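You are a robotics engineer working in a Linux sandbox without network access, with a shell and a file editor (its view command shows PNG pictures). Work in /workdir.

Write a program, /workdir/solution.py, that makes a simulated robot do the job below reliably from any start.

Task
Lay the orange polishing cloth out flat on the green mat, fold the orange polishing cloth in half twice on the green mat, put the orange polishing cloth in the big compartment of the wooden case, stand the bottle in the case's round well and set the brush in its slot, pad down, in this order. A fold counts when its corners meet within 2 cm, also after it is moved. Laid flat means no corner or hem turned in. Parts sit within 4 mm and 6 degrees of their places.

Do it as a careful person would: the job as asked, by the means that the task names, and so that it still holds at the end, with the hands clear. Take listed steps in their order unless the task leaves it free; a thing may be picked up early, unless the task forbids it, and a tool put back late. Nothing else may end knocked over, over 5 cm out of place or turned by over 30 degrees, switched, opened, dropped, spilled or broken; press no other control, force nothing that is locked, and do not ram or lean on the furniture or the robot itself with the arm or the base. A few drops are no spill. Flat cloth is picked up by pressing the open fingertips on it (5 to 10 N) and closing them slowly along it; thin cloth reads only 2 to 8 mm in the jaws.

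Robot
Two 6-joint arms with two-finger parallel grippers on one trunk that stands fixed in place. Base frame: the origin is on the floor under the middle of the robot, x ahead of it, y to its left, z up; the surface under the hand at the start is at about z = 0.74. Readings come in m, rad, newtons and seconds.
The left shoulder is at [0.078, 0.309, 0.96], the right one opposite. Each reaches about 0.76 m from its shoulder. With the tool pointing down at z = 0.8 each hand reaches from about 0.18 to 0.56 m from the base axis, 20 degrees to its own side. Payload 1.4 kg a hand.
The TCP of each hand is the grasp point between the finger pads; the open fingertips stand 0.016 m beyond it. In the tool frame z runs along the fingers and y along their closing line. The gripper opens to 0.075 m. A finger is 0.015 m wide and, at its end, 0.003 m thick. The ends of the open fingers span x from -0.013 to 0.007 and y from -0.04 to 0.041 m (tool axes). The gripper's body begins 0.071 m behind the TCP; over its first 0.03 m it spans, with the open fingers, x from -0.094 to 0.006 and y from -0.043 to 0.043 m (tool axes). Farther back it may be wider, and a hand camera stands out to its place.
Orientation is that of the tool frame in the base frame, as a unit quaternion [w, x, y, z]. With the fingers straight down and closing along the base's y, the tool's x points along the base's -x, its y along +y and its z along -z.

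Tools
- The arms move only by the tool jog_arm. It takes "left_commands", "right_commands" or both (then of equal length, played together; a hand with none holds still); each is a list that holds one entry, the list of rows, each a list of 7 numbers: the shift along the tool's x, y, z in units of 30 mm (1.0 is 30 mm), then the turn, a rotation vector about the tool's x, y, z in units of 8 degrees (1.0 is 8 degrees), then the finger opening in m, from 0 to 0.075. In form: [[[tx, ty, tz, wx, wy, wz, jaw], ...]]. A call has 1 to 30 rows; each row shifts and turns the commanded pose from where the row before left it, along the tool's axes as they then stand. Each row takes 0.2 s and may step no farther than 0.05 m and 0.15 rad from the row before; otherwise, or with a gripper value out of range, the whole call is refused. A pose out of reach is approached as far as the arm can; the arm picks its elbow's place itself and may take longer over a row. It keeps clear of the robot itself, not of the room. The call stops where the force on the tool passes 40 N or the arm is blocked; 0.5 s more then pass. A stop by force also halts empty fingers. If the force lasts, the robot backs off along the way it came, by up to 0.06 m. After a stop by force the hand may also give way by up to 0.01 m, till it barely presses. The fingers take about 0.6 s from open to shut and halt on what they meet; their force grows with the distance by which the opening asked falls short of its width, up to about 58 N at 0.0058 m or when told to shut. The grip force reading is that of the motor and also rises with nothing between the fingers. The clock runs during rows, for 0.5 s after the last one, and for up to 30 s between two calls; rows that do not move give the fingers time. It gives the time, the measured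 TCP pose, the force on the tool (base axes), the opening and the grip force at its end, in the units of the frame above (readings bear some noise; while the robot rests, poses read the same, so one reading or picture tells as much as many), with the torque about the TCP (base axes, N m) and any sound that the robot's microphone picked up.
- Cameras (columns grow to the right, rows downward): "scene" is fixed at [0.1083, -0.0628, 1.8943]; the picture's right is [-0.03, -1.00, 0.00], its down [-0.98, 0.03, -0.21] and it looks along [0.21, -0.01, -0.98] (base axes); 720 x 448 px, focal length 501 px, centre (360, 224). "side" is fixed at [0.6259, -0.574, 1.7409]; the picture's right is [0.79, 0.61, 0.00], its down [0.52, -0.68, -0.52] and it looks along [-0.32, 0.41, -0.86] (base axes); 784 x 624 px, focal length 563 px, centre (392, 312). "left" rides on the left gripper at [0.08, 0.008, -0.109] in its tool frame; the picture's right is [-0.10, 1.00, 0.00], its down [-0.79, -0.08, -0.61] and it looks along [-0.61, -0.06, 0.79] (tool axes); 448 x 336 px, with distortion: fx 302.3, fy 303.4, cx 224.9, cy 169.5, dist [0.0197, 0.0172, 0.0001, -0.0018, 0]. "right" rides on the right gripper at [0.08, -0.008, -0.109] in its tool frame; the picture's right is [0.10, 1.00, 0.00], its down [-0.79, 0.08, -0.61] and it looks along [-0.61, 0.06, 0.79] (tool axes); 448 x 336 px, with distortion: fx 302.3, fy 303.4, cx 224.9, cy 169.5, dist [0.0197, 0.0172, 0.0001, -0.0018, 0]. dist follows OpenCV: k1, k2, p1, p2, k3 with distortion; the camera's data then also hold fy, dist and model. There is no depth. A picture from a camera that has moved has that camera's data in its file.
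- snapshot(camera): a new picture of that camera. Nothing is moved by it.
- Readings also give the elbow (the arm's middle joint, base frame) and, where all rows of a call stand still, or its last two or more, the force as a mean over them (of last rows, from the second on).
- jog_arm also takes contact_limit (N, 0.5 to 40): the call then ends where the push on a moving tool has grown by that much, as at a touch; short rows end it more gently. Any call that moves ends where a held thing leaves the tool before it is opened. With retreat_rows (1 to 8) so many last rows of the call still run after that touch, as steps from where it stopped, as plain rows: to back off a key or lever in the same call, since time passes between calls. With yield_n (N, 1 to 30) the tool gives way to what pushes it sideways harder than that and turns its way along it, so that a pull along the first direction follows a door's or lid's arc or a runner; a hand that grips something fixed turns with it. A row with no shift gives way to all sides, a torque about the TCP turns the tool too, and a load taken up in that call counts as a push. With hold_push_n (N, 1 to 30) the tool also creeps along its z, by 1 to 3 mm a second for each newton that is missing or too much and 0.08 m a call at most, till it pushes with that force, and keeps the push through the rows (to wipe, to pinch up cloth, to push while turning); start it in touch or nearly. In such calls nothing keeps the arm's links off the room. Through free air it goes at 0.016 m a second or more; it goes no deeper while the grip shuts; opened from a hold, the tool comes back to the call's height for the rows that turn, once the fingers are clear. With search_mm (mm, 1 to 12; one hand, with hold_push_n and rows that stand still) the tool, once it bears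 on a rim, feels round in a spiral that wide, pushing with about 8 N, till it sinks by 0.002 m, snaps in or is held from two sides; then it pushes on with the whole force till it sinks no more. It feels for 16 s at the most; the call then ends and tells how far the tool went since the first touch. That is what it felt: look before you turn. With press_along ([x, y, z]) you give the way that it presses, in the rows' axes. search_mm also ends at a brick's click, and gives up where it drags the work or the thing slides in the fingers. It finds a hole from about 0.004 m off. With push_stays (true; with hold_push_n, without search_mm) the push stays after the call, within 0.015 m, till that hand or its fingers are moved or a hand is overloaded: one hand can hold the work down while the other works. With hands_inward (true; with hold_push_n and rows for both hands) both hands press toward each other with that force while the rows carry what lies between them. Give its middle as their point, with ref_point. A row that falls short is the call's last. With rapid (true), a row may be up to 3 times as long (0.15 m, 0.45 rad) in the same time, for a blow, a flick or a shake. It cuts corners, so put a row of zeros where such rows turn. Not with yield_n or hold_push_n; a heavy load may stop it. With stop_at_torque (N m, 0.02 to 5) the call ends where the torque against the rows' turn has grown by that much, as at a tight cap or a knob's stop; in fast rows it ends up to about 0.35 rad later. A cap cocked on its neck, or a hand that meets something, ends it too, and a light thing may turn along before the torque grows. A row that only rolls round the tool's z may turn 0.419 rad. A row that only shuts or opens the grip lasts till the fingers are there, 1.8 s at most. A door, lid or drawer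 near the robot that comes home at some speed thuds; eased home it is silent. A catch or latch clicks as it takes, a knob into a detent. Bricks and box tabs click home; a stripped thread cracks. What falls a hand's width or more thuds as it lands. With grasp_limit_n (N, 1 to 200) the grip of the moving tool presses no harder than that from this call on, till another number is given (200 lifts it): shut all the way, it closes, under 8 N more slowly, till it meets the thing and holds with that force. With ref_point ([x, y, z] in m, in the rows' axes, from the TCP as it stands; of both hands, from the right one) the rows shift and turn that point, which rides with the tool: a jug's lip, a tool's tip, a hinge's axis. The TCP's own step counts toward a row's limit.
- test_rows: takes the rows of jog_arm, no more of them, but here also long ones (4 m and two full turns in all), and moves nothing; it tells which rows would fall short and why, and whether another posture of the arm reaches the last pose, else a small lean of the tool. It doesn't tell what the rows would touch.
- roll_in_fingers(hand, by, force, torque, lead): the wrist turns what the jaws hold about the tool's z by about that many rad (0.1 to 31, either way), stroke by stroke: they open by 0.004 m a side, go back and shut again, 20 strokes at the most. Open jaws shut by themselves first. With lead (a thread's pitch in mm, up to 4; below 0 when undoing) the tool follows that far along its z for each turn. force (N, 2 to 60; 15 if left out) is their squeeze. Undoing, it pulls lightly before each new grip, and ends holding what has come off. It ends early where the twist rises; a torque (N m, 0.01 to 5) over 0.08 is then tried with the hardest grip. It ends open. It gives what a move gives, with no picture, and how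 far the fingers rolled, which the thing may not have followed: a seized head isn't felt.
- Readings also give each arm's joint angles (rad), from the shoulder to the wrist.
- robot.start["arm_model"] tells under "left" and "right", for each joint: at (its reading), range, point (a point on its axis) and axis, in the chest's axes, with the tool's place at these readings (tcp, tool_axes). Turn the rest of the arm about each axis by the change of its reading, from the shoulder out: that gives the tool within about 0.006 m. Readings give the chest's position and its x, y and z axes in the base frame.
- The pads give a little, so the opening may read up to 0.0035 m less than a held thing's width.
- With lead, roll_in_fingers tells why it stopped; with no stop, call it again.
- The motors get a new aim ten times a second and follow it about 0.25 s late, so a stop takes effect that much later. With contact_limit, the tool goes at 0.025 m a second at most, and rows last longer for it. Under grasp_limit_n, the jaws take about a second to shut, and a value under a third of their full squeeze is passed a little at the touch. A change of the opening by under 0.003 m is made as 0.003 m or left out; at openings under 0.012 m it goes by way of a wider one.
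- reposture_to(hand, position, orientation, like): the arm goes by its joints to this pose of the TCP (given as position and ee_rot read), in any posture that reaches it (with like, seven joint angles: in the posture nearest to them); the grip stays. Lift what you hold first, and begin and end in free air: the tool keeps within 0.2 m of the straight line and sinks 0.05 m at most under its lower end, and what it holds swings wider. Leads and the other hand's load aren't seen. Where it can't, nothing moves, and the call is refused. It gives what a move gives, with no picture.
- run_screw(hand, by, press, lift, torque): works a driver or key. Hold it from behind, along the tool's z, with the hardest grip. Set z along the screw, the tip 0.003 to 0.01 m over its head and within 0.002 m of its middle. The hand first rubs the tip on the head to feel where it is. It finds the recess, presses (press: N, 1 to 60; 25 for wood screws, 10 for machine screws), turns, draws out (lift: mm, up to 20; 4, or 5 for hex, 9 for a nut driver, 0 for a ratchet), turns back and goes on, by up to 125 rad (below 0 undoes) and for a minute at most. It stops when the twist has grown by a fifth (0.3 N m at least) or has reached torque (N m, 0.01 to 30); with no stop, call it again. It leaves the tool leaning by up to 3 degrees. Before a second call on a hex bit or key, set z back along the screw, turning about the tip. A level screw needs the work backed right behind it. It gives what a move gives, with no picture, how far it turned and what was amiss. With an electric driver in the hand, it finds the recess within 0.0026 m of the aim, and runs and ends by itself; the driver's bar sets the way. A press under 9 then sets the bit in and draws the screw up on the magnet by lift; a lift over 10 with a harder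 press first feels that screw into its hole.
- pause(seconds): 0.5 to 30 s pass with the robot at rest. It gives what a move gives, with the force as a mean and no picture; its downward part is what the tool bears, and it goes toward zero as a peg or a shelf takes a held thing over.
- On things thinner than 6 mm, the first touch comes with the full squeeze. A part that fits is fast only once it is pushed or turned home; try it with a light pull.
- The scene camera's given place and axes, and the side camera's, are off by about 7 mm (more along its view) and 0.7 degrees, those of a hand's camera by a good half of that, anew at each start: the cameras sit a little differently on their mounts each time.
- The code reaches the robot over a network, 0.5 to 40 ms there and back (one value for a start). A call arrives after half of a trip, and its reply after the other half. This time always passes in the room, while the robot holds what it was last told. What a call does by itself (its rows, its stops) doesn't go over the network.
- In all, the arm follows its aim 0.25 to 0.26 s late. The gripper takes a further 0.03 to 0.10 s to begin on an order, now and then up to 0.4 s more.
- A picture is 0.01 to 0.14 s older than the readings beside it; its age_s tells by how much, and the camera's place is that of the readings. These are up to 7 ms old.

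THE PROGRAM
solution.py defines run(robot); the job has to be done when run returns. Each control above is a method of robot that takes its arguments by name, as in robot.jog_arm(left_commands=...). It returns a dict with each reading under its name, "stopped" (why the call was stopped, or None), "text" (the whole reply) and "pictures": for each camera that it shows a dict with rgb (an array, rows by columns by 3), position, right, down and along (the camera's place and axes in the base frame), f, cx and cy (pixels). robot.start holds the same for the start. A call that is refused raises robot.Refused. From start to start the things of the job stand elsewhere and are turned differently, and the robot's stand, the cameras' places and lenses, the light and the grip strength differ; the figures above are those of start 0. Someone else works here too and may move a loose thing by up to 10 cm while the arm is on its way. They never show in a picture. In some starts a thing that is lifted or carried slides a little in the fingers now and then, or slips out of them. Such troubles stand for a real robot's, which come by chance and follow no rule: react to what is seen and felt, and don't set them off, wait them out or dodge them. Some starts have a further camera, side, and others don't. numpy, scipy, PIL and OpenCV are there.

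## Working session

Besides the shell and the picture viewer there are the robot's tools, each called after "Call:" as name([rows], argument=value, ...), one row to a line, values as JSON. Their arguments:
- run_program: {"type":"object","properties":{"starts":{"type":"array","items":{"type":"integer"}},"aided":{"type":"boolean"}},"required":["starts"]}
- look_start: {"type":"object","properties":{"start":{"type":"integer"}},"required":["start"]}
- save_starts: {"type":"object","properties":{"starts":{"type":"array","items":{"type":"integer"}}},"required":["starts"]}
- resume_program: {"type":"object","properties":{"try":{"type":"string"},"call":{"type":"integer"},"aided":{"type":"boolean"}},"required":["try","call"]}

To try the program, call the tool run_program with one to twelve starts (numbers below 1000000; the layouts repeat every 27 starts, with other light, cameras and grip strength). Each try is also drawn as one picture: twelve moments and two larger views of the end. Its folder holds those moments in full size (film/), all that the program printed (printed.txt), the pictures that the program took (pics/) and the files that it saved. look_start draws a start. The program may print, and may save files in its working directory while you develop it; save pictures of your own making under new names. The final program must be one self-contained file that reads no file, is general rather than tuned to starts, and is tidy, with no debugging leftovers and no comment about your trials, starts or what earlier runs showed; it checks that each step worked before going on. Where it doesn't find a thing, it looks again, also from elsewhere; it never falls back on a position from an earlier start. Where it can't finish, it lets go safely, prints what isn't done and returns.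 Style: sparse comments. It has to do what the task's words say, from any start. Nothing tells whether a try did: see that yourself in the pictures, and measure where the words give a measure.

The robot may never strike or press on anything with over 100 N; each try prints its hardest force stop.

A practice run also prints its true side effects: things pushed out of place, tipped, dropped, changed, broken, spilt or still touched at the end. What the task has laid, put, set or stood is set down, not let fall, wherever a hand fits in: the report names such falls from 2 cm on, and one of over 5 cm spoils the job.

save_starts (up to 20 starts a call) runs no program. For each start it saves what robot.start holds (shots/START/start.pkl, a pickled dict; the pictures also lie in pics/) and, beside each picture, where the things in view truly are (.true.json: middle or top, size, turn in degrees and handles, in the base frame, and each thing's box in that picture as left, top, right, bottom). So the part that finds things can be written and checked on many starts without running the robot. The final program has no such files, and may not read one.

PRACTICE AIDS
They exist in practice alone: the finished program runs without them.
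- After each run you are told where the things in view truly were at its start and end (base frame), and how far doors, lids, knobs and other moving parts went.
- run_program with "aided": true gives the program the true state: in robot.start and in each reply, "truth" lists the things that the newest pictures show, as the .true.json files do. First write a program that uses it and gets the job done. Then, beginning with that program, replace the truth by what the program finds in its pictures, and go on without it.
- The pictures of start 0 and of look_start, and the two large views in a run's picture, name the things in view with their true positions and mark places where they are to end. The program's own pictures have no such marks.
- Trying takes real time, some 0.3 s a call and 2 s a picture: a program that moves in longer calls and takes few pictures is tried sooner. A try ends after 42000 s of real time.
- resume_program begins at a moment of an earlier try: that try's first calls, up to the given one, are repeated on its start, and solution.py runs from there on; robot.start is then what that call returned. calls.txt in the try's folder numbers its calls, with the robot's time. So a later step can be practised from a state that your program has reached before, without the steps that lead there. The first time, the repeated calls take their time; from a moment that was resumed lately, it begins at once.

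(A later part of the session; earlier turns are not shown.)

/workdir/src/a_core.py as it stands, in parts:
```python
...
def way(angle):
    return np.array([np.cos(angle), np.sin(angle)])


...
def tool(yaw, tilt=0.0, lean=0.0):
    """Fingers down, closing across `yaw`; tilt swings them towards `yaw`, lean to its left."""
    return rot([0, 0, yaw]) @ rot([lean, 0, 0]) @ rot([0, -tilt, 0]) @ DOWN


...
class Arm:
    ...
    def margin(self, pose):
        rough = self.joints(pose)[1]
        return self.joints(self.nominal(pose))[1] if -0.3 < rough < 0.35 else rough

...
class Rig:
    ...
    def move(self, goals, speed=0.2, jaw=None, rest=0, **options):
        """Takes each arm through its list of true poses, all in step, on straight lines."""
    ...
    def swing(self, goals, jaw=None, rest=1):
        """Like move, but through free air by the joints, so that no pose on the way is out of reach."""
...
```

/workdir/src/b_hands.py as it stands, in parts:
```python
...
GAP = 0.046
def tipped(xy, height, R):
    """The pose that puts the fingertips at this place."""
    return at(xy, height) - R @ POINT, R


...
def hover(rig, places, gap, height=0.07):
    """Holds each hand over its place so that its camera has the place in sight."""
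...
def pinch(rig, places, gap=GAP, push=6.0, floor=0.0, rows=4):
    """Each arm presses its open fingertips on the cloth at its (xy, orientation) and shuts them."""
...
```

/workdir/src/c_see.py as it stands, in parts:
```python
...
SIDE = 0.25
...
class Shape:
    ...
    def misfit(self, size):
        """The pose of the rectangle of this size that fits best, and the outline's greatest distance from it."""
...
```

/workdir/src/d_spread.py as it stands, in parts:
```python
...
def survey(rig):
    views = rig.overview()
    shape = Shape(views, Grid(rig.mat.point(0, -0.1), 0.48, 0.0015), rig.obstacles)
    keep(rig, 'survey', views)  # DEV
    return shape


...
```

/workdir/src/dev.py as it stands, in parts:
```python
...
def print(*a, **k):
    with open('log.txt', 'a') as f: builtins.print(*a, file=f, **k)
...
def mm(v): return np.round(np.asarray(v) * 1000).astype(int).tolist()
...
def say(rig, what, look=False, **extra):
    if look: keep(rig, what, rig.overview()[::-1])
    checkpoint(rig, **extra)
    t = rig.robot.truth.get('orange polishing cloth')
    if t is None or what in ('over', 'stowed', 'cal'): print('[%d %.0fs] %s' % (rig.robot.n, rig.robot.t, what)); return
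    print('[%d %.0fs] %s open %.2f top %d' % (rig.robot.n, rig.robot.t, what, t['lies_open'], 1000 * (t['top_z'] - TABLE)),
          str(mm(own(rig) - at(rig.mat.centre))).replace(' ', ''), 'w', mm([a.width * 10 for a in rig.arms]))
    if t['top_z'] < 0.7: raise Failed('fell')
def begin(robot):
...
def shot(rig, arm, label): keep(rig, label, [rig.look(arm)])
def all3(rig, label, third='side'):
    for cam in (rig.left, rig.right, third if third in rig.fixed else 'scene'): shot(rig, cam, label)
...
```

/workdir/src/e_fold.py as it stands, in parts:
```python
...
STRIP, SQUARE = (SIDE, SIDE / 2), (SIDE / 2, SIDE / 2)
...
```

```bash
cd /workdir && cat src/old_fold.py | sed -n 1,167p; sed -n '/^def blade/,/^def run/p' runs/045_start8/solution.py | head -90
```

```text
# ---------------------------------------------------------------- folding and packing the cloth

STRIP, SQUARE = (SIDE / 2, SIDE), (SIDE / 2, SIDE / 2)


def unmoved(rig, arm, shape):
    """Whether the hand's camera still finds the cloth where the survey did."""
    view = rig.look(arm)
    cloth, bare = (view.sample(mask, shape.grid.points(0.004)) > 0.5 for mask in cloth_pixels(view))
    depth = ndi.distance_transform_edt(shape.mask) - ndi.distance_transform_edt(~shape.mask)
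    depth *= shape.grid.step
    wrong = bare & (depth > 0.012) | cloth & (depth < -0.012) & (depth > -0.03)
    print('   unmoved', arm.side, int(wrong.sum() * shape.grid.step ** 2 * 1e6))  # DEV
    return wrong.sum() * shape.grid.step ** 2 < 0.0005


def gather(rig, shape, spots, yaw, ridge, gap, push, least=0.0, floor=0.0):
    """Pinches up a ridge of the cloth at each arm's spot; `yaw` is the cloth's own."""
    places = {arm: (xy, pinch_tool(rig, arm, xy, yaw + ridge, 0.3, least, rig.home(rig.other(arm))))
              for arm, xy in spots.items()}
    if any(R is None for _, R in places.values()):
        print('   no tool')  # DEV
        return False
    for arm, (_, R) in places.items():
        arm.body = wrap(yaw - facing(R))
        print('   tool %s yaw %.2f tilt %.2f' % (arm.side, facing(R), np.arccos(-R[2, 2])))  # DEV
    if not hover(rig, places, gap) or not all(unmoved(rig, arm, shape) for arm in places):
        return False
    if pinch(rig, places, gap, push, floor, 8):
        return True
    iron(rig, places, gap)
    return False


def fold_once(rig, shape):
    """Both hands lift the cloth by its middle line and lay it down with one half on the other."""
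    centre, yaw, _ = shape.misfit((SIDE, SIDE))
    spots = {arm: centre + arm.sign * way(yaw + np.pi / 2) * (SIDE / 2 - 0.014) for arm in rig.arms}
    if not gather(rig, shape, spots, yaw, np.pi / 2, GAP, 7.0, 0.15):
        return False
    say(rig, 'pinched1')  # DEV
    span, manner = SIDE - 0.022, dict(inward=0, speed=0.1, least=0.2)
    manner["across"] = rig.mat.local(centre)[1]
    sweep(rig, span, [(rig.mat.local(centre)[0], 0.125)], **manner)
    manner["across"] = -0.005
    sweep(rig, span, [(0.05, 0.125)], rest=3, **manner)
    say(rig, 'hang1', True)  # DEV
    sweep(rig, span, [(-0.01, 0.075), (-0.085, 0.012)], **manner)
    for arm in rig.arms:
        arm.holding = 0.0
    rig.grip(rig.arms, 0.03, 3)
    sweep(rig, span, [(-0.105, 0.02), (-0.115, 0.07)], **manner)
    return True


def tunnel(rig, shape, xy, ridge):
    """Draws both layers of a hem up into an arch under which a finger fits."""
    arm = rig.left
    R = pinch_tool(rig, arm, xy, ridge, 0.3)
    if R is None or not hover(rig, {arm: (xy, R)}, OPEN) or not unmoved(rig, arm, shape):
        return False
    rig.move({arm: [tipped(xy, h, R) for h in (0.03, 0.008)]}, speed=0.12)
    rig.send({arm: [(arm.pressing(tipped(xy, 0, R), f), OPEN) for f in np.linspace(0, 18, 4)]})
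    rig.grip([arm], 0.032, 7)
    return rig.move({arm: [tipped(xy, h, R) for h in (0.008, 0.05)]}, speed=0.12)


def scoop(rig, xy, ahead, depth, gap):
    """Slides the left hand's lower finger under an edge and shuts the hand on it."""
    arm, toe = rig.left, np.array([0, gap / 2 + 0.003, TIP])

    def pose(R, advance, height):
        return at(xy + advance * way(ahead), height) - R @ toe, R

    tools = [tool(ahead + np.pi / 2 + turn, tilt, -0.85) for turn in (0, 0.15, 0.3) for tilt in (0, 0.15, 0.3)]
    R = next((R for R in tools if min(arm.margin(pose(R, s, 0)) for s in (-0.012, depth)) > 0.1), None)
    if R is None:
        print('   no scoop tool')  # DEV
        return False
    rig.swing({arm: pose(R, -0.012, 0.06)}, jaw=gap)
    rig.move({arm: [pose(R, -0.012, 0.012), pose(R, -0.01, 0.001)]}, speed=0.1, rest=1)
    keep(rig, 'scoop', [rig.look(arm)])  # DEV
    print('   toe', mm(arm.pose[0] + R @ toe - at(xy)), arm.force)  # DEV
    rig.move({arm: pose(R, depth, 0.001)}, speed=0.04, rest=1)
    keep(rig, 'scoop', [rig.look(arm)])  # DEV
    print('   toe', mm(arm.pose[0] + R @ toe - at(xy)), arm.force)  # DEV
    rig.grip([arm], 0, 3)
    keep(rig, 'scoop', [rig.look(arm)])  # DEV
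    arm.holding = 0.0007 if arm.width > 0.0007 else 0.0
    return arm.width > 0.0015


def convey(rig, path, yaw, speed=0.12):
    """Takes the left fingertips through (xy, height, lean), the hand leaning to the left at least that much."""
    arm, poses = rig.left, []
    for xy, height, lean in path:
        out = arm.bearing(xy)
        options = [tipped(xy, height, rot(tilt * np.array([np.sin(out), -np.cos(out), 0])) @ tool(yaw, 0, -lean))
                   for tilt in np.arange(0, 1.0, 0.04)]
        poses.append(next((p for p in options if arm.margin(p) > 0.13), options[-1]))
    print('   convey', np.round([np.arccos(-R[2, 2]) for _, R in poses], 2))  # DEV
    return rig.move({arm: poses}, speed=speed)


def fold_twice(rig, shape):
    """The left hand takes the strip's left end by its faces and lays it on the right end."""
    arm, mat = rig.left, rig.mat
    centre, yaw, _ = shape.misfit(STRIP)
    left = way(yaw + np.pi / 2)
    end = centre + SIDE / 2 * left
    if not tunnel(rig, shape, end - 0.014 * left, yaw + np.pi / 2):
        return False
    say(rig, 'tunnel', True)  # DEV
    if not scoop(rig, end, yaw - np.pi / 2, 0.018, 0.03):
        return False
    say(rig, 'gripped')  # DEV
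    grip = tip(arm)[:2]
    bite, aside = (end - grip) @ left, (grip - end) @ way(yaw)
    print('   bite', mm([bite, aside]))  # DEV
    convey(rig, [(grip, 0.03, 0.8), (mat.point(mat.local(grip)[0], 0.19), 0.06, 0.6)], mat.yaw)
    shape = survey(rig)
    say(rig, 'dragged', True)  # DEV
    corners, _ = shape.box()
    goal, yaw = (corners[1, -1] + corners[-1, -1]) / 2, heading(corners[1, -1] - corners[-1, -1])
    left = way(yaw + np.pi / 2)
    print('   goal', mm(goal - mat.centre), yaw)  # DEV
    goal = goal + aside * way(yaw)
    path = [(0.18, 0.07, 0.55), (0.125, 0.09, 0.2), (0.07, 0.06, 0), (bite + 0.02, 0.03, 0), (bite + 0.005, 0.012, 0)]
    convey(rig, [(goal + s * left, height, lean) for s, height, lean in path], yaw)
    say(rig, 'down2', True)  # DEV
    arm.holding = 0.0
    rig.grip([arm], 0.02, 3)
    say(rig, 'open2')  # DEV
    convey(rig, [(goal - 0.015 * left, 0.012, 0), (goal - 0.015 * left, 0.06, 0)], yaw, 0.08)
    return True


def pack(rig, shape):
    """Takes the folded cloth by its crease and draws it over the case's wall into the big compartment."""
    arm, case = rig.left, rig.case
    centre, yaw, _ = shape.misfit(SQUARE)
    left = way(yaw + np.pi / 2)
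    crease = centre + left * np.percentile((shape.ring - centre) @ left, 90)
    pin = centre - 0.04 * left
    R = reach(rig, rig.right, pin, 0.01, rig.right.bearing(pin), 0.5)[1]
    rig.swing({rig.right: tipped(pin, 0.06, R)}, jaw=0)
    rig.move({rig.right: tipped(pin, 0.008, R)}, speed=0.1)
    rig.send({rig.right: [(rig.right.pressing(tipped(pin, 0.003, R), 4), 0)] * 2})
    held = scoop(rig, crease, yaw - np.pi / 2, 0.02, 0.04)
    print('   apart', mm(apart({a: a.aim for a in rig.arms})))  # DEV
    rig.move({rig.right: tipped(pin, 0.05, R)}, speed=0.1)
    rig.park(rig.right)
    if not held:
        return False
    say(rig, 'gripped3', True)  # DEV
    yaw = wrap(heading(case.R[:, 0]), np.pi)
    path = [(-0.14, 0.05, 0.7), (-0.06, 0.055, 0.55), (0.03, 0.05, 0.3), (0.07, FLOOR + 0.012, 0.15)]
    convey(rig, [(tip(arm)[:2], 0.03, 0.8)] + [(case.point((0, y)), h, lean) for y, h, lean in path[:2]], yaw, 0.1)
    say(rig, 'over3', True)  # DEV
    convey(rig, [(case.point((0, y)), h, lean) for y, h, lean in path[2:]], yaw, 0.1)
    say(rig, 'down3')  # DEV
    arm.holding = 0.0
    rig.grip([arm], 0.022, 3)
    convey(rig, [(case.point((0, 0.085)), FLOOR + 0.028, 0.15), (case.point((0, 0.085)), 0.1, 0.1)], yaw, 0.08)
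    return True
def blade(xy, height, ahead, lean, gap, side, tilt=0.0):
    R = tool(ahead - side * np.pi / 2, tilt, side * lean)
    toe = np.array([0.003, -side * (gap / 2 + 0.003), TIP])
    return (at(xy, height) - R @ toe, R), toe
def press_row(arm, xy, ahead, lean, gap, side, push):
    pose, toe = blade(xy, 0, ahead, lean, gap, side)
    return arm.pressing(pose, push, toe), gap
def shot(rig, arm, label): keep(rig, label, [rig.look(arm)])
def edge_pinch(rig, arm, xy, ahead, side, g0=0.06, push=6, stack=0.004, label='e'):
    d = way(ahead)
    lean = lambda g: np.arcsin(min(stack / (g + 0.003), 0.4))
    A = lambda g: xy + (g0 - 0.012 - g) * d
    rig.swing({arm: blade(A(g0), 0.05, ahead, lean(g0), g0, side)[0]}, jaw=g0)
    rig.move({arm: blade(A(g0), 0.006, ahead, lean(g0), g0, side)[0]}, speed=0.1)
    rig.send({arm: [press_row(arm, A(g0), ahead, lean(g0), g0, side, f) for f in (0, push / 2, push, push)]})
    for gs in np.array_split(np.arange(g0 - 0.004, 0.011, -0.004), 2):
        rig.send({arm: [press_row(arm, A(g), ahead, lean(g), g, side, push) for g in gs]})
        print('   g', mm(arm.width), 'F', arm.force); shot(rig, arm, label)
    rig.send({arm: [(press_row(arm, A(0.006), ahead, 0.4, 0.003, side, push)[0], 0)] * 2})
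    shot(rig, arm, label)
def pin(rig, arm, xy, push=4):
    R = reach(rig, arm, xy, 0.01, arm.bearing(xy), 0.6)[1]
    rig.swing({arm: tipped(xy, 0.06, R)}, jaw=0)
    rig.move({arm: tipped(xy, 0.009, R)}, speed=0.1)
    rig.send({arm: [(arm.pressing(tipped(xy, 0.003, R), push), 0)] * 2})
def unpin(rig, arm):
    rig.move({arm: raised(arm.pose, 0.05)}, speed=0.1); rig.park(arm)
def hook(rig, arm, xy, ahead, side, depth, lean, gap, pinat, push=2.0, label='h'):
    d = way(ahead); other = rig.other(arm)
    pin(rig, other, xy + pinat * d)
    rig.swing({arm: blade(xy - 0.015 * d, 0.05, ahead, lean, gap, side)[0]}, jaw=gap)
    rig.move({arm: blade(xy - 0.012 * d, 0.005, ahead, lean, gap, side)[0]}, speed=0.1)
    rig.send({arm: [press_row(arm, xy + s * d, ahead, lean, gap, side, push) for s in np.r_[-0.012, np.arange(-0.012, depth, 0.005), depth]]})
    print('   F', arm.force, 'apart', mm(apart({a: a.aim for a in rig.arms}))); shot(rig, arm, label)
    rig.send({arm: [press_row(arm, xy + depth * d, ahead, lean, g, side, push) for g in np.arange(gap - 0.005, 0.013, -0.005)]})
    shot(rig, arm, label)
    rig.send({arm: [(press_row(arm, xy + depth * d, ahead, lean, 0.008, side, push)[0], 0)] * 2})
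    shot(rig, arm, label)
    unpin(rig, other)
def test(rig, arm, xy, d, label):
    p, R = arm.pose; t = tip(arm)
    print('   w', mm(arm.width * 10), 'tip', mm((t[:2] - xy) @ d), mm(t[2]))
    rig.move({arm: tipped(t[:2] + 0.01 * d, 0.06, R)}, speed=0.1, rest=1)
    shot(rig, arm, label); keep(rig, label, [rig.look('side')]); say(rig, 'LIFT ' + label)
    rig.move({arm: [tipped(t[:2] - 0.005 * d, 0.03, R), tipped(t[:2] - 0.01 * d, 0.012, R)]}, speed=0.1)
    rig.grip([arm], 0.025, 2)
    rig.move({arm: [tipped(xy - 0.03 * d, 0.014, R), tipped(xy - 0.035 * d, 0.07, R)]}, speed=0.1)
    rig.park(); say(rig, 'back')
def end_of(rig, arm):
    centre, yaw, m = survey(rig).misfit(STRIP)
    d = -arm.sign * way(yaw + np.pi / 2)
    c, _ = survey(rig).box()
    return (c[1, arm.sign] + c[-1, arm.sign]) / 2, d
def main(robot):
    rig = begin(robot)
    global LIMIT
    LIMIT = 3000
    arm = rig.right; side = -arm.sign
    rig.park()
    for name, f in (('e1', lambda xy, a: edge_pinch(rig, arm, xy, a, side, 0.06, 6, 0.0045, 'e1')),
                    ('h1', lambda xy, a: hook(rig, arm, xy, a, side, 0.035, 0.9, 0.045, 0.09, 2, 'h1')),
                    ('e2', lambda xy, a: edge_pinch(rig, arm, xy, a, side, 0.07, 10, 0.0035, 'e2')),
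                    ('h2', lambda xy, a: hook(rig, arm, xy, a, side, 0.035, 0.5, 0.05, 0.11, 2, 'h2'))):
        xy, d = end_of(rig, arm)
        f(xy, heading(d))
        test(rig, arm, xy, d, name)

RESUME = b'gASVtA8AAAAAAABdlEujfZQojANtYXSUjBZudW1weS5fY29yZS5tdWx0aWFycmF5lIwMX3JlY29uc3RydWN0lJOUjAVudW1weZSMB25kYXJyYXmUk5RLAIWUQwFilIeUUpQoSwFLAoWUaAaMBWR0eXBllJOUjAJmOJSJiIeUUpQoSwOMATyUTk5OSv////9K/////0sAdJRiiUMQAAAAYJVD2z8AAABA0SKrv5R0lGJoA4wGc2NhbGFylJOUaA+MAmY4lImIh5RSlChLA2gTTk5OSv////9K/////0sAdJRiQwgAAAAAAAAAAJSGlFKUhpSMBWZpeGVklH2UKIwFc2NlbmWUaAVoCEsAhZRoCoeUUpQoSwFLA4WUaBKJQxje08kViP7UP7e0AFxjo80/BJQAlsne/j+UdJRiaAVoCEsAhZRoCoeUUpQoSwFLA0sDhpRoEolDSG9ioFnNj++/JyHK1PrbxD/LxVkyRQ6av1cKkylFHMU/2JM8ieEe7z9+cNxr2QjFvzOxh9hUqmC/MyRkOZxIxb/DgJfU8I3vv5R0lGKGlIwEc2lkZZRoBWgISwCFlGgKh5RSlChLAUsDhZRoEolDGP3RY62ER+o/TuW4MjD83j8O4m7W8fb6P5R0lGJoBWgISwCFlGgKh5RSlChLAUsDSwOGlGgSiUNIN1OtyhLb4783bzATZN3jP8ldeCcfq96/QpzLYDQY6T8Ds0N3FJzfP9mtWY0HCti/ElK964m0bD+rkkYPtXvjvwOeVS+GYum/lHSUYoaUdYwEd29vZJR9lChoI2gFaAhLAIWUaAqHlFKUKEsBSwOFlGgPjAJmNJSJiIeUUpQoSwNoE05OTkr/////Sv////9LAHSUYolDDL0fUD6XEcM+xt+lQJR0lGJoMWgFaAhLAIWUaAqHlFKUKEsBSwOFlGhHiUMM6ctoPi6SyT4g1qdAlHSUYowEbGVmdJRoBWgISwCFlGgKh5RSlChLAUsDhZRoR4lDDDPkYj7oQew+TuCmQJR0lGKMBXJpZ2h0lGgFaAhLAIWUaAqHlFKUKEsBSwOFlGhHiUMMelJ/Pkwh6T4OFKdAlHSUYnWMCW9ic3RhY2xlc5RdlGgFaAhLAIWUaAqHlFKUKEsBSwKFlGgPjAJmOJSJiIeUUpQoSwNoE05OTkr/////Sv////9LAHSUYolDEMFf1BXOtNg/mluuXVcT1D+UdJRiaAVoCEsAhZRoCoeUUpQoSwFLAoWUaGeJQxD9VQPf5Am5P3M8OGl+dsU/lHSUYkc/oeuFHrhR7IeUYYwFZXh0cmGUfZSMBXRydXRolH2UKIwWb3JhbmdlIHBvbGlzaGluZyBjbG90aJR9lCiMBG5hbWWUjBZvcmFuZ2UgcG9saXNoaW5nIGNsb3RolIwGY2VudHJllF2UKEc/2bpeNT987ke/locrAgxJukc/5752yLQ5WGWMB2Nvcm5lcnOUXZQoXZQoRz/VT987ZFodR7/DMzMzMzMzRz/n3ztkWhysZV2UKEc/3XCj1wo9cUe/wxJul41P30c/57ZFocrAg2VdlChHP92RaHKwIMVHP7tkWhysCDFHP+e2RaHKwINlXZQoRz/Vsi0OVgQZRz+7peNT987ZRz/oEGJN0vGqZWWMBXRvcF96lEc/6BBiTdLxqowLb3duX2Nvcm5lcnOUXZQoXZQoRz/dkWhysCDFRz+7ZFocrAgxRz/ntkWhysCDZV2UKEc/3aHKwIMSb0c/uhysCDEm6Uc/58an752yLWVdlChHP90vGp++dslHv8NT987ZFodHP+e2RaHKwINlXZQoRz/dcKPXCj1xR7/DEm6XjU/fRz/ntkWhysCDZWWMCWxpZXNfb3BlbpRHP+BR64UeuFJ1jAlncmVlbiBtYXSUfZQoaHiMCWdyZWVuIG1hdJSMA3RvcJRdlChHP9szMzMzMzNHv6wo9cKPXClHP+euFHrhR65ljARzaXpllF2UKEc/1wo9cKPXCkc/0zMzMzMzM2WMA3lhd5RHwFaAAAAAAAB1jCJiaWcgY29tcGFydG1lbnQgb2YgdGhlIHdvb2RlbiBjYXNllH2UKGh4jCJiaWcgY29tcGFydG1lbnQgb2YgdGhlIHdvb2RlbiBjYXNllGiNXZQoRz/Yo9cKPXCkRz/TEm6XjU/fRz/oAAAAAAAAZWiPXZQo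Rz/FP3ztkWhzRz/FP3ztkWhzZWiRR8BWgAAAAAAAdYwOY2xlYW5lciBib3R0bGWUfZQoaHiMDmNsZWFuZXIgYm90dGxllGh6XZQoRz/c/fO2RaHLRz/hYEGJN0vHRz/pP3ztkWhzZWiPXZQoRz+haHKwIMScRz+haHKwIMScRz+5FocrAgxKZWiRR8AqAAAAAAAAjAR0aWx0lEsAjApmb290X3RvcF96lF2UKEc/564UeuFHrkc/6tDlYEGJN2V1jAxyZWNvcmQgYnJ1c2iUfZQoaHiMDHJlY29yZCBicnVzaJRoel2UKEc/1lYEGJN0vEc/26XjU/fO2Uc/6FHrhR64UmVoj12UKEc/nrhR64UeuEc/uJN0vGp++kc/nrhR64UeuGVokUfAVEAAAAAAAGicSwBonV2UKEc/59cKPXCj10c/6MzMzMzMzWV1jBFjbGVhbmluZyBqb2IgdHJheZR9lChoeIwRY2xlYW5pbmcgam9iIHRyYXmUaHpdlChHP9ij1wo9cKRHP9PXCj1wo9dHP+fnbItDlYFlaI9dlChHP9Vwo9cKPXFHP8j1wo9cKPZHP4ysCDEm6XllaJFHwFaAAAAAAABonEsAaJ1dlChHP+euFHrhR65HP+ggxJul41RldYwLd29vZGVuIGNhc2WUfZQoaHiMC3dvb2RlbiBjYXNllGh6XZQoRz/Yo9cKPXCkRz/RJul41P30Rz/oQYk3S8aoZWiPXZQoRz/ONT987ZFoRz/GhysCDEm6Rz+an752yLQ5ZWiRR8BWgAAAAAAAaJxLAGidXZQoRz/n1wo9cKPXRz/orAgxJul5ZXWMEWNoYW5uZWwgb25lIGZhZGVylH2UKGh4jBFjaGFubmVsIG9uZSBmYWRlcpRoel2UKEc/2JN0vGp++ke/5k3S8an750c/6T987ZFoc2WMBW1vdmVzlIwGc2xpZGVzlIwEYXhpc5RdlChHP+1wo9cKPXFHv9euFHrhR65HP7cKPXCj1wpljANub3eURwAAAAAAAAAAjAlzaHV0X29wZW6UXZQoRwAAAAAAAAAARz+x64UeuFHsZXWMEWNoYW5uZWwgdHdvIGZhZGVylH2UKGh4jBFjaGFubmVsIHR3byBmYWRlcpRoel2UKEc/2GJN0vGp/Ee/50vGp++dskc/6T987ZFoc2VotYwGc2xpZGVzlGi3XZQoRz/tcKPXCj1xR7/XrhR64UeuRz+3Cj1wo9cKZWi5Rz+AYk3S8an8aLpdlChHAAAAAAAAAABHP7HrhR64UexldYwTY2hhbm5lbCB0aHJlZSBmYWRlcpR9lChoeIwTY2hhbm5lbCB0aHJlZSBmYWRlcpRoel2UKEc/12yLQ5WBBke/6Cj1wo9cKUc/6T987ZFoc2VotYwGc2xpZGVzlGi3XZQoRz/tcKPXCj1xR7/XrhR64UeuRz+3Cj1wo9cKZWi5Rz9wYk3S8an8aLpdlChHAAAAAAAAAABHP7HrhR64UexldYwSY2hhbm5lbCBmb3VyIGZhZGVylH2UKGh4jBJjaGFubmVsIGZvdXIgZmFkZXKUaHpdlChHP9Z2yLQ5WBBHv+j987ZFoctHP+k/fO2RaHNlaLWMBnNsaWRlc5Rot12UKEc/7XCj1wo9cUe/164UeuFHrkc/two9cKPXCmVouUcAAAAAAAAAAGi6XZQoRwAAAAAAAAAARz+x64UeuFHsZXWMEmNoYW5uZWwgZml2ZSBmYWRlcpR9lChoeIwSY2hhbm5lbCBmaXZlIGZhZGVylGh6XZQoRz/WNT987ZFoR7/p++dsi0OWRz/pP3ztkWhzZWi1jAZzbGlkZXOUaLddlChHP+1wo9cKPXFHv9euFHrhR65HP7cKPXCj1wplaLlHP4BiTdLxqfxoul2UKEcAAAAAAAAAAEc/seuFHrhR7GV1jBFjaGFubmVsIHNpeCBmYWRlcpR9lCiMBG5hbWWUjBFjaGFubmVsIHNpeCBmYWRlcpSMBmNlbnRyZZRdlChHP9U/fO2RaHNHv+rQ5WBBiTdHP+k/fO2RaHNljAVtb3Zlc5SMBnNsaWRlc5SMBGF4aXOUXZQoRz/tcKPXCj1xR7/XrhR64UeuRz+3Cj1wo9cKZYwDbm93lEc/cGJN0vGp/IwJc2h1dF9vcGVulF2UKEcAAAAAAAAAAEc/seuFHrhR7GV1dYwEYXJtc5RdlCgoaAVoCEsAhZRoCoeUUpQoSwFLEYWUaBKJQ4hKad3s2caQPzpw1+oluF0/uJCdWxfQVL907V4AbJQ/v94Bpip4oHq/LwC0HRjlc79uNkug7Jh3P2B8fwMkv06/lOBNYoygsD/25O7oWbeBv/Lb/mUpvJ6/JZhvJZ3+Kr8kSgjdL351v8ztE6uoHlu/gXgKKsqPfD8d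SCsw7NhlvxyY+zP7+Fc/lHSUYmgFaAhLAIWUaAqHlFKUKEsBSwOFlGgSiUMYTU7jkIJA0T+W5Waj7kXbP9InIKtuce8/lHSUYmgFaAhLAIWUaAqHlFKUKEsBSwNLA4aUaBKJQ0hZQ7TbvAfsv/EBHiD8Xd2/Fpg99LsOwz8GwphIGMncv4m7SsrQbew/SXBY8qCEtz/qtAglnFPGv6X4t1qpqIs/2CpAzqiB77+UdJRihpRHP564UeuFHrhHAAAAAAAAAABoGGgbQwgYLURU+yH5P5SGlFKUdJQoaAVoCEsAhZRoCoeUUpQoSwFLEYWUaBKJQ4jTF7sHxh1sv6o2gTwGknc/OsASn1xDMD9rW6vEfyogP6fm57k/jpW/mXz4ReYXfz/NIn96ZmyNP459R3vW2G6/ZTgwphqLmb/tqQG6wzOhP1N00hmpJ5+/qsduHpzoUL/6LZqyjZVWP268sqIXM0Q/TjeAz6hvgT+T8pLBGWNov7mvPI65g3C/lHSUYmgFaAhLAIWUaAqHlFKUKEsBSwOFlGgSiUMYZcp7Pitu0T/OsuXVE8nav0nK6KIrYO8/lHSUYmgFaAhLAIWUaAqHlFKUKEsBSwNLA4aUaBKJQ0i8ca5/7y/svyUGdomk1d0/jYkP+bAYtT82y5i3w9/dP5kA4eEETOw/RgIwlRgxir/Fgyxybi60v4D9ECKy2ps/FQCNz3bj77+UdJRihpRHP564UeuFHrhHAAAAAAAAAABoGGgbQwgYLURU+yH5v5SGlFKUdJRldYaUYS4='
```

```bash
cd /workdir && cat src/c_see.py; sed -n 455,530p src/a_core.py
```

```text
# ---------------------------------------------------------------- seeing the cloth

SIDE = 0.25


def grow(mask, size):
    return cv2.dilate(mask.astype(np.uint8), np.ones((size, size), np.uint8)) > 0


def cloth_pixels(view):
    """Masks of the cloth and of the bare table or mat; everything else hides the table."""
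    red, yellow, light = np.moveaxis(chroma(view.rgb) - view.wood, -1, 0)
    cloth = (red > 0.09 + 0.3 * np.maximum(yellow, 0)) & (light > -1.2)
    mat = red < -0.42
    border = grow(cloth, 5) & grow(mat, 5)
    cloth |= border & (red > -0.1) & (yellow > -0.25) & ~grow(~cloth & ~border & (np.abs(red) < 0.1), 3)
    bare = (mat | border | (np.abs(red - 0.3 * yellow) < 0.1) & (yellow > -0.17) & (light > -1.1)) & ~cloth
    return cloth & (view.hidden == 0), bare & (view.hidden == 0)


class Corner:
    """A bend of the outline, with straight lines fitted to both its sides."""

    def __init__(self, shape, index):
        ring, step = shape.ring, shape.spacing
        self.index = index
        self.sides, self.lengths, lines, rough, known = [], [], [], [], []
        for sense in (1, -1):
            run = (index + sense * np.arange(int(0.27 / step))) % len(ring)
            near = slice(int(0.007 / step), int(0.034 / step))
            mean, along = fit_line(ring[run[near]])
            lines.append((mean, along))
            rough.append(np.std(cross(along, ring[run[near]] - mean)))
            known.append(shape.sure[run[:near.stop]].mean())
            length = 0.034
            while length < 0.26 and shape.sure[run[int(length / step)]]:
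                points = ring[run[near.start:int((length + 0.008) / step)]]
                mean, along = fit_line(points)
                if np.abs(cross(along, points - mean)).max() > 0.002 + 0.015 * length:
                    break
                length += 0.008
            self.sides.append(lines[-1][1])
            self.lengths.append(length)
        (p, u), (q, v) = lines
        self.angle = np.arccos(np.clip(u @ v, -1, 1))
        self.xy = p + u * cross(q - p, v) / cross(u, v) if abs(cross(u, v)) > 0.3 else ring[index]
        self.inward = unit(u + v)
        self.blunt = np.linalg.norm(ring - self.xy, axis=1).min()
        self.rough, self.known = max(rough), min(known)
        self.cost = ((self.angle - np.pi / 2) / 0.17) ** 2 + (self.blunt / (0.001 + shape.grain)) ** 2
        self.cost += (self.rough / 0.0007) ** 2 + 10 * (1 - self.known) + sum(0.03 / n for n in self.lengths)


def cross(a, b):
    return a[..., 0] * b[..., 1] - a[..., 1] * b[..., 0]


def fit_line(points):
    mean = points.mean(0)
    along = np.linalg.svd(points - mean, full_matrices=False)[2][0]
    return mean, along * np.sign(along @ (points[-1] - points[0]) + 1e-12)


class Shape:
    """The cloth's outline on the table, as these views show it."""

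    def __init__(self, views, grid, hidden=(), height=0.001):
        self.grid, points = grid, grid.points(height)
        seen, free = [], []
        for view in views:
            cloth, bare = cloth_pixels(view)
            seen.append(view.sample(cv2.GaussianBlur(cloth.astype(np.float32), (0, 0), 0.6), points))
            free.append(view.sample(cv2.GaussianBlur(bare.astype(np.float32), (0, 0), 0.6), points))
        self.grain = min(norm(v.pos - points[len(points) // 2, len(points) // 2]) / v.K[0, 0] for v in views)
        self.bare = np.max(free, 0) > 0.5
        mask = (np.max(seen, 0) > 0.5) & ~self.bare
        for centre, half, _ in hidden:
            mask &= (np.abs(grid.xy - centre) > half).any(-1)
        self.mask = ndi.binary_fill_holes(largest(ndi.binary_opening(mask, iterations=1)))
        self.area = self.mask.sum() * grid.step ** 2
        self.corners = []
        if self.area < 0.001:
            return
        self.centre = grid.xy[self.mask].mean(0)
        ring = cv2.findContours(self.mask.astype(np.uint8), cv2.RETR_EXTERNAL, cv2.CHAIN_APPROX_NONE)[0][0][:, 0, ::-1]
        ring = ndi.gaussian_filter1d(grid.origin + ring * grid.step, 1.0, axis=0, mode="wrap")
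        run = np.r_[0, np.cumsum(np.linalg.norm(np.roll(ring, -1, 0) - ring, axis=1))]
        self.spacing = 0.001
        even = np.arange(0, run[-1], self.spacing)
        ring = np.stack([np.interp(even, run, np.r_[c, c[0]]) for c in ring.T], 1)
        self.ring = ring = ring if cross(ring, np.roll(ring, -1, 0)).sum() > 0 else ring[::-1]
        along = unit(np.roll(ring, -8, 0) - np.roll(ring, 8, 0))
        self.inward = np.c_[-along[:, 1], along[:, 0]]
        self.sure = grid.value(self.bare, ring - self.inward * (0.002 + 1.5 * self.grain)) > 0.5
        ahead, behind = unit(np.roll(ring, -18, 0) - ring), unit(ring - np.roll(ring, 18, 0))
        bend = np.arctan2(cross(behind, ahead), (behind * ahead).sum(1))
        peaks = np.nonzero((bend > 0.6) & (bend == ndi.maximum_filter1d(bend, 25, mode="wrap")))[0]
        self.corners = sorted((Corner(self, i) for i in peaks), key=lambda c: c.cost)

    def box(self):
        """The four outermost points, by their signs along x and y, and how far the outline strays from their sides."""
        yaw = wrap(np.radians(cv2.minAreaRect(self.ring.astype(np.float32))[2]), np.pi / 2)
        keys = (1, 1), (-1, 1), (-1, -1), (1, -1)
        points = np.array([self.ring[np.argmax(self.ring @ way(yaw + heading(key)))] for key in keys])
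        outside = cross(self.ring[:, None] - points, unit(np.roll(points, -1, 0) - points)).max(1)
        return dict(zip(keys, points)), np.abs(outside).max()

    def misfit(self, size):
        """The pose of the rectangle of this size that fits best, and the outline's greatest distance from it."""
        centre, half = self.centre, np.array(size) / 2
        yaw = wrap(np.radians(cv2.minAreaRect(self.ring.astype(np.float32))[2]), np.pi / 2)
        for _ in range(4):
            axes = rot([0, 0, yaw])[:2, :2]
            local = (self.ring - centre) @ axes
            over = np.abs(local) - half
            out = axes.T[np.argmax(over, 1)] * np.sign(local[np.arange(len(local)), np.argmax(over, 1)])[:, None]
            step = np.linalg.lstsq(np.c_[out, cross(self.ring - centre, out)], over.max(1), rcond=None)[0]
            centre, yaw = centre + step[:2], yaw + step[2]
        blunt = [np.linalg.norm(local - half * key, axis=1).min() - self.grain for key in product((-1, 1), repeat=2)]
        return centre, yaw, max(np.abs(over.max(1)).max(), *blunt)
        steps = [{arm: own[min(i, len(own) - 1)] for arm, own in plan.items()}
                 for i in range(max(len(own) for own in plan.values()))]
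        resumed = 0
        while steps:
            rows, reached = {arm: [] for arm in plan}, []
            done = 0
            while done < len(steps) and len(reached) < 30:
                parts = 1
                for arm, ((p, R), _) in steps[done].items():
                    p0, R0 = arm.command
                    parts = max(parts, np.ceil(max(norm(p - p0) / 0.048, norm(rotvec(R0.T @ R)) / 0.145)))
                for arm, (pose, arm.jaw) in steps[done].items():
                    (p0, R0), (p, R) = arm.command, blend(arm.command, pose, 1 / parts)
                    row = np.r_[R0.T @ (p - p0) / 0.03, np.degrees(rotvec(R0.T @ R)) / 8]
                    rows[arm].append([*np.where(np.abs(row) < 1e-6, 0, row).tolist(), float(arm.jaw)])
                    arm.command = p, R
                reached.append(done)
                done += parts == 1
            reply = self.robot.jog_arm(**{arm.side + "_commands": [rows[arm]] for arm in plan}, **options)
            self.text = reply["text"]  # DEV
            short = bool(reply["stopped"]) or "out of reach" in reply["text"]
            for arm in self.arms:
                arm.read(reply)
                if arm in plan and short:
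                    arm.command = arm.reading
            for arm in self.arms:
                if arm.holding and arm.width < arm.holding:
                    arm.holding = 0.0
                    raise Slipped("the %s hand lost its hold" % arm.side)
            if short:
                row = re.search(r"row (\d+)", str(reply["stopped"]))
                resumed += 1
                if "left the tool" not in str(reply["stopped"]) or resumed > 3:
                    return False
                done = reached[min(int(row.group(1)) if row else 1, len(reached)) - 1]
            steps = steps[done:]
        return True

    def move(self, goals, speed=0.2, jaw=None, rest=0, **options):
        """Takes each arm through its list of true poses, all in step, on straight lines."""
        goals = {arm: [poses] if isinstance(poses, tuple) else poses for arm, poses in goals.items()}
        plan = {arm: [] for arm in goals}
        last = {arm: arm.aim for arm in goals}
        for i in range(max(len(poses) for poses in goals.values())):
            ends = {arm: poses[min(i, len(poses) - 1)] for arm, poses in goals.items()}
            count = max(max(norm(ends[a][0] - last[a][0]) / (0.2 * min(speed, 0.21)),
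                            norm(rotvec(last[a][1].T @ ends[a][1])) / min(0.125, speed)) for a in goals)
            count = max(1, int(np.ceil(count)))
            for arm in goals:
                width = arm.jaw if jaw is None else jaw
                plan[arm] += [(arm.nominal(blend(last[arm], ends[arm], (k + 1) / count)), width)
                              for k in range(count)]
            last = ends
        for steps in plan.values():
            steps += steps[-1:] * rest
        return self.send(plan, **options)

    def swing(self, goals, jaw=None, rest=1):
        """Like move, but through free air by the joints, so that no pose on the way is out of reach."""
        spans = {arm: (arm.joints(arm.command)[0], arm.joints(arm.nominal(pose))[0]) for arm, pose in goals.items()}
        count = 1
        for arm, (q0, q1) in spans.items():
            poses = [arm.chain(q0 + (q1 - q0) * t)[0] for t in np.linspace(0, 1, 9)]
            for (p0, R0), (p1, R1) in zip(poses, poses[1:]):
                count = max(count, int(np.ceil(8 * max(norm(p1 - p0) / 0.045, norm(rotvec(R0.T @ R1)) / 0.14))))
        plan = {}
        for arm, (q0, q1) in spans.items():
            q1 = np.clip(q1, LOW + 0.02, HIGH - 0.02)
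            plan[arm] = [(arm.chain(q0 + (q1 - q0) * min(k + 1, count) / count)[0], arm.jaw if jaw is None else jaw)
                         for k in range(count + rest)]
        return self.send(plan)

    def grip(self, arms, jaw, rows=1, **options):
        return self.send({arm: [(arm.command, arm.jaw + (jaw - arm.jaw) * (k + 1) / rows) for k in range(rows)]
                          for arm in arms}, **options)
```

```bash
cd /workdir && ls -d runs/04* runs/05* | tr '\n' ' '; echo; for d in runs/041_start8 runs/045_start8 runs/046*; do echo == $d; cut -c1-170 $d/log.txt | tail -22; done; cat tools/raw.py | head -40
```

```text
runs/040_start8 runs/041_start8 runs/042_start17 runs/043_start14 runs/044_start8 runs/045_start8 runs/046_start8 runs/047_start8 runs/048_start8 runs/049_start8 runs/050_start8 runs/051_start17 runs/052_start17 runs/053_start17 runs/054_start17 
== runs/041_start8
[165 271s] START open 0.51 top 12 [[37,162,1],[38,157,3],[31,-96,1],[35,-94,1]] w [295, 304]
  margin 0.55 True
   toe 19 0 F [-0.1  0.2  1.3]
   w 22 tip [-8, 31, 10]
[173 279s] gripped open 0.47 top 19 [[37,162,1],[37,158,3],[19,-87,1],[17,-85,1]] w [295, 22]
[176 282s] mid open 0.29 top 103 [[36,164,1],[36,160,3],[23,5,94],[21,5,80]] w [295, 22]
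[179 283s] down open 0.25 top 35 [[36,166,1],[33,166,3],[34,114,34],[35,110,19]] w [295, 22]
   tip [-22, 139, 18]
[180 285s] open open 0.25 top 28 [[36,166,1],[33,165,2],[44,130,27],[42,120,28]] w [295, 245]
   ! 181 right hand out of reach, approached as far as the arm can: row 4 (row 4: the arm can't take that pose from this posture; short by 0.017 m and 0.0 rad)
[187 298s] TWICE open 0.29 top 20 [[36,166,1],[33,165,1],[48,181,6],[51,172,11]] w [295, 245]
== runs/045_start8
   g 37 F [-0.9 -1.8  6.1]
   ! stopped 174 stopped in row 6 (right hand): the held thing left the tool; the commanded pose is now the measured one
   g 10 F [ 0.1 -6.   9.2]
   w 22 tip 38 0
[181 286s] LIFT e1 open 0.46 top 70 [[36,154,1],[38,147,3],[11,-76,53],[34,-69,1]] w [295, 22]
[185 292s] back open 0.48 top 18 [[36,154,1],[38,147,3],[30,-88,1],[38,-69,1]] w [295, 251]
   F [ 0.2 -3.9  3.3] apart 48
   w 15 tip 44 6
[205 315s] LIFT h1 open 0.44 top 71 [[36,154,1],[38,147,3],[18,-51,53],[30,-61,1]] w [0, 15]
[209 322s] back open 0.47 top 18 [[36,154,1],[38,147,3],[21,-73,1],[34,-62,1]] w [0, 248]
   g 40 F [-1.8 -3.2 10.3]
   g 13 F [ 0.2 -3.3 10.6]
   w 34 tip 42 0
[225 334s] LIFT e2 open 0.34 top 81 [[27,132,1],[33,113,2],[20,-42,57],[31,-37,47]] w [0, 34]
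[229 341s] back open 0.43 top 25 [[23,129,1],[30,111,2],[29,-98,1],[39,-86,1]] w [0, 254]
   F [-0.1 -3.   3.4] apart 42
   w 31 tip 49 7
[249 365s] LIFT h2 open 0.36 top 77 [[22,129,1],[28,111,2],[28,-44,50],[35,-44,47]] w [0, 31]
[253 376s] back open 0.43 top 26 [[21,131,1],[28,114,2],[36,-57,1],[50,-63,0]] w [0, 251]
== runs/046_start8
lifter -1.5855170096925797 0.55
True
apart 0 [ -0.1 -10.3   2.6]
[182 288s] under open 0.45 top 47 [[29,146,1],[31,128,2],[-31,-97,2],[-1,-95,3]] w [19, 542]
[193 299s] gripped open 0.45 top 26 [[29,144,1],[30,126,2],[-11,-55,2],[10,-60,15]] w [298, 19]
[197 301s] mid open 0.33 top 105 [[29,144,1],[30,126,2],[-9,33,80],[10,42,93]] w [298, 19]
[201 303s] down open 0.25 top 58 [[29,144,1],[31,126,3],[-5,127,12],[15,136,25]] w [298, 19]
[202 305s] open open 0.28 top 35 [[30,144,1],[31,126,3],[-14,174,12],[12,143,2]] w [298, 248]
   ! 203 right hand out of reach, approached as far as the arm can: row 4 (row 4: the arm can't take that pose from this posture; short by 0.009 m and 0.0 rad)
[209 317s] TWICE open 0.29 top 26 [[30,144,1],[31,126,2],[-14,176,11],[11,146,2]] w [298, 248]
import sys,glob,pickle,os,numpy as np,cv2
# raw.py run labels(comma) cols W [first last] : hand pictures, cropped round the fingers
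d,labs,cols,W=sys.argv[1],sys.argv[2].split(','),int(sys.argv[3]),int(sys.argv[4])
ims=[]
for f in sorted(glob.glob(d+'/d0*.pkl')+glob.glob(d+'/d1*.pkl')):
    r=pickle.load(open(f,'rb'))
    if r['label'] in labs:
        im=r['views'][0]['rgb']
        if os.environ.get('CROP','1')=='1' and im.shape[0]==336: im=im[40:250,105:345]
        if im.shape[0]>336:
            import sys; sys.path.insert(0,'/workdir/tools')
            from drawshape import mkview
            u=mkview(r['views'][0]).project(np.array(r['truth']['orange polishing cloth']['centre'])[None])[0].astype(int)
            im=np.pad(im,((100,100),(100,100),(0,0)))[u[1]+100-70:u[1]+100+70,u[0]+100-80:u[0]+100+80] if os.environ.get('CROP','1')=='1' else np.pad(im,((100,100),(100,100),(0,0)))[u[1]+100-75:u[1]+100+75,u[0]:u[0]+200]
        im=cv2.resize(im,(W,int(W*im.shape[0]/im.shape[1])),interpolation=cv2.INTER_CUBIC)[...,::-1].copy()
        cv2.putText(im,'%s %d'%(r['label'],r['n']),(3,12),0,0.4,(255,255,255),1)
        ims.append(im)
if len(sys.argv)>5: ims=ims[int(sys.argv[5]):int(sys.argv[6])]
while len(ims)%cols: ims.append(np.zeros_like(ims[0]))
cv2.imwrite('/workdir/view/t.png',np.vstack([np.hstack(ims[i:i+cols]) for i in range(0,len(ims),cols)]))
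```

```bash
cd /workdir && python3 tools/raw.py runs/045_start8 e1,e2 5 300
```

```text
(no output)
```

View /workdir/view/t.png

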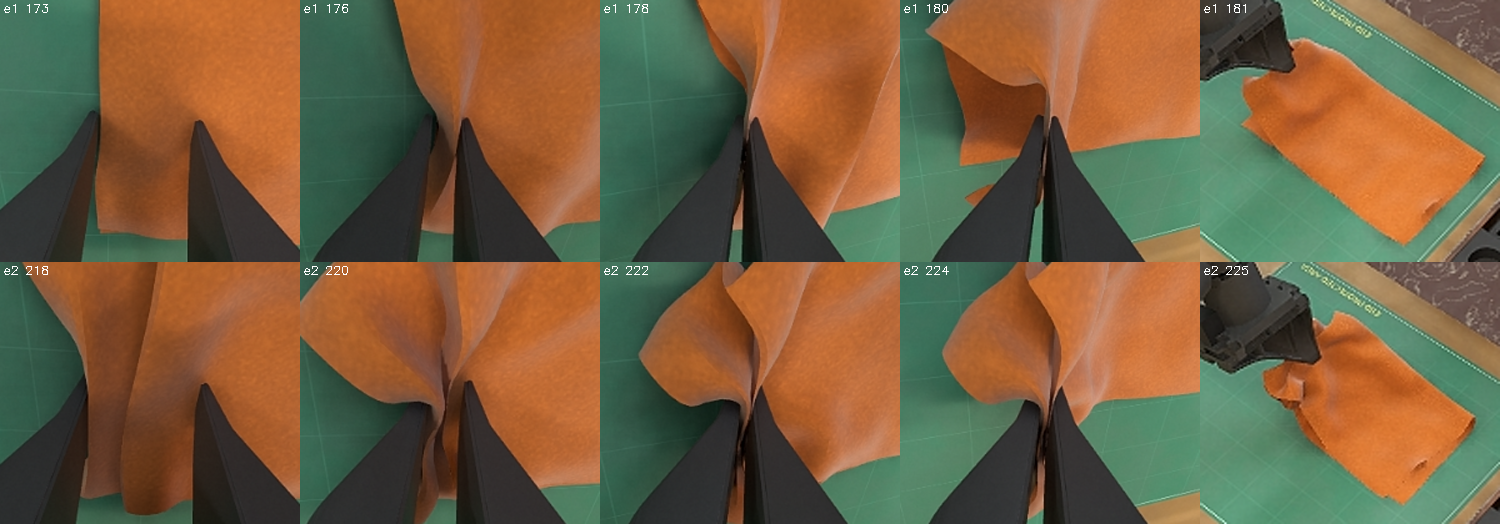

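```bash
cd /workdir && cat tools/build.py && cat src/exp33.py && grep -n "^def \|^class " src/d_spread.py src/f_things.py src/g_stow.py && sed -n '/^def survey/,/^def /p' src/d_spread.py && sed -n '/^def inspect/,/^def /p' src/*.py | head -30; head -12 runs/054_start17/log.txt
```

```text
import sys,pickle,base64,glob
# build.py part part ... [@run:n ...]
res=[];parts=[]
for a in sys.argv[1:]:
    if a[0]=='@':
        d,n=a[1:].split(':');n=int(n)
        res.append((n,pickle.load(open(f'/workdir/runs/{d}/state.pkl','rb'))[n]))
    else: parts+=('a_core b_hands c_see d_spread e_fold f_things g_stow dev'.split() if a=='ALL' else [a])
s=''.join(open(f'/workdir/src/{p}.py').read() for p in parts)
if 'dev' in parts: s+='\nRESUME = '+(repr(base64.b64encode(pickle.dumps(res))) if res else 'None')+'\n'
compile(s,'solution.py','exec')
open('/workdir/solution.py','w').write(s)
def main(robot):
    global LIMIT
    LIMIT = 3000
    rig = begin(robot)
    rig.park(); shape = survey(rig)
    if not fold_once(rig, shape): raise Failed('fold1')
    closeups(rig, 'ONCE'); shape = survey(rig)
    print('   strip misfit', mm(shape.misfit(STRIP)[2]))
    if not fold_twice(rig, shape): raise Failed('fold2')
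    closeups(rig, 'TWICE'); shape = survey(rig)
    print('   square misfit', mm(shape.misfit(SQUARE)[2]))
src/d_spread.py:9:def survey(rig):
src/d_spread.py:16:def lane(rig):
src/d_spread.py:21:def inside(xy, inward, closing, gap):
src/d_spread.py:27:def closer(rig, arm, xy, inward, within=0.015):
src/d_spread.py:40:def take(rig, corners, gap=GAP, slack=0.7, single=False):
src/d_spread.py:85:def release(rig, arms):
src/d_spread.py:90:def trail(rig, arm, length=0.33):
src/d_spread.py:103:def sweep(rig, span, path, inward, across=None, **options):
src/d_spread.py:110:def between(rig):
src/d_spread.py:114:def draw(rig, span, inward, start, end, height):
src/d_spread.py:122:def lay_away(rig, inward):
src/d_spread.py:126:def lay_flat(rig, span):
src/d_spread.py:135:def first_hold(rig, shape, tried):
src/d_spread.py:145:def open_out(rig, holder):
src/d_spread.py:180:def stretch(rig, shape):
src/d_spread.py:198:def is_flat(rig, shape):
src/d_spread.py:204:def relay(rig, shape, dragged):
src/d_spread.py:223:def spread(rig):
src/f_things.py:10:def circle(radius, z, centre=(0, 0), count=24):
src/f_things.py:15:def frame(half, z, centre=(0, 0)):
src/f_things.py:20:def segments(line):
src/f_things.py:24:def turned_to(edges, eye, side):
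src/f_things.py:29:def silhouette(points, eye):
src/f_things.py:36:class Thing:
src/f_things.py:94:class Case(Thing):
src/f_things.py:108:class Bottle(Thing):
src/f_things.py:127:class Brush(Thing):
src/f_things.py:142:def patches(grid, mask, size, rim, count):
src/f_things.py:156:def plan_view(rig, view, height):
src/f_things.py:161:def support(rig, xy):
src/f_things.py:169:def find_case(rig, views):
src/f_things.py:179:def find_brush(rig, view):
src/f_things.py:187:def find_bottle(rig, view):
src/g_stow.py:5:def inspect(rig, arm, point, height=0.15):
src/g_stow.py:17:def vantages(rig):
src/g_stow.py:27:def locate_case(rig):
src/g_stow.py:36:def locate(rig, kind):
src/g_stow.py:51:def settle(rig, arm, pose, within, **options):
src/g_stow.py:64:def holding(thing, hold):
src/g_stow.py:69:def hold_of(thing, pose):
src/g_stow.py:73:def held(kind, hold, pose):
src/g_stow.py:78:def raised(pose, height):
src/g_stow.py:82:def upright(rig, kind, xy, height):
src/g_stow.py:87:def berth(rig, kind, height=FLOOR):
src/g_stow.py:91:def route(rig, thing, detour):
src/g_stow.py:101:def plan_grasp(rig, thing):
src/g_stow.py:120:def pick(rig, thing, hold):
src/g_stow.py:144:def review(rig, kind, hold):
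src/g_stow.py:158:def leaning(goal, shift, height, roll, pitch):
src/g_stow.py:165:def insert(rig, kind, hold):
src/g_stow.py:186:def withdraw(rig, kind):
src/g_stow.py:195:def is_stowed(rig, kind):
src/g_stow.py:209:def stow(rig, kind):
def survey(rig):
    views = rig.overview()
    shape = Shape(views, Grid(rig.mat.point(0, -0.1), 0.48, 0.0015), rig.obstacles)
    keep(rig, 'survey', views)  # DEV
    return shape


def lane(rig):
def inspect(rig, arm, point, height=0.15):
    """A picture from the hand, taken as steeply over the point as the arm can."""
    for tilt in np.arange(-0.1, 1.0, 0.05):
        R = tool(arm.bearing(point), tilt)
        sight, p = R @ unit([-0.42, 0, 1]), point - R @ arm.lens
        pose = p + sight * (TABLE + height - (p + R @ POINT)[2]) / sight[2], R
        if arm.margin(pose) > 0.1 and clear(rig, pose):
            break
    rig.swing({arm: pose})
    return rig.look(arm)


def vantages(rig):
   tool left yaw -1.56 tilt 0.15
   tool right yaw -1.41 tilt 0.00
   unmoved left 0
   unmoved right 0
[123 205s] pinched1 open 0.84 top 28 [[100,164,7],[-112,161,9],[-108,-93,2],[103,-85,4]] w [18, 18]
[125 213s] hang1 open 0.13 top 161 [[-119,113,25],[-117,76,37],[120,100,44],[114,109,43]] w [18, 18]
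[129 216s] down1 open 0.44 top 32 [[-135,37,6],[-129,28,1],[121,30,1],[117,33,4]] w [18, 18]
[140 232s] ONCE open 0.51 top 11 [[-131,36,11],[-129,29,1],[122,30,1],[119,27,6]] w [196, 200]
   strip misfit 4
   nip left miss [3, 6, 247, 250] yaw -0.80 tilt 0.00
[151 250s] free corners held open 0.44 top 50 [[-118,40,31],[-127,39,12],[111,33,1],[102,33,5]] w [25, 200]
   nip right miss [88, 89, 235, 243] yaw 0.77 tilt 0.40
```

```bash
cd /workdir && cat > src/exp34.py <<'EOF'
def main(robot):
    global LIMIT
    LIMIT = 3000
    rig = begin(robot)
    L, R_ = rig.left, rig.right
    shape = survey(rig)
    centre, yaw, m = shape.misfit(STRIP)
    left = way(yaw + np.pi / 2)
    print('mat', rig.mat.centre, 'centre', mm(centre - rig.mat.centre), yaw, mm(m))
    xy = centre - left * (SIDE / 4 - 0.008)
    R = tool(yaw + np.pi / 2, 0.4)
    RL = tool(yaw - np.pi / 2, 0.62)
    print('margins', R_.margin(tipped(xy, 0, R)), L.margin(tipped(centre, 0.02, RL)))
    hover(rig, {R_: (xy, R)}, GAP)
    shot(rig, R_, 'f')
    print(pinch(rig, {R_: (xy, R)}, GAP, 7.0, rows=8))
    say(rig, 'pinched')
    rig.swing({L: tipped(centre + 0.09 * left, 0.08, tool(yaw - np.pi / 2, 0.62))}, jaw=0.06)
    all3(rig, 'f')
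    R = tool(yaw + np.pi / 2, 0.62)
    for h in (0.04, 0.065, 0.09):
        rig.move({R_: tipped(xy, h, R)}, speed=0.08, rest=1)
        all3(rig, 'f'); say(rig, 'h %.3f' % h, centre=centre, yaw=yaw, xy=xy)
EOF
python3 tools/build.py ALL exp34 @054_start17:140
```

```text
(no output)
```

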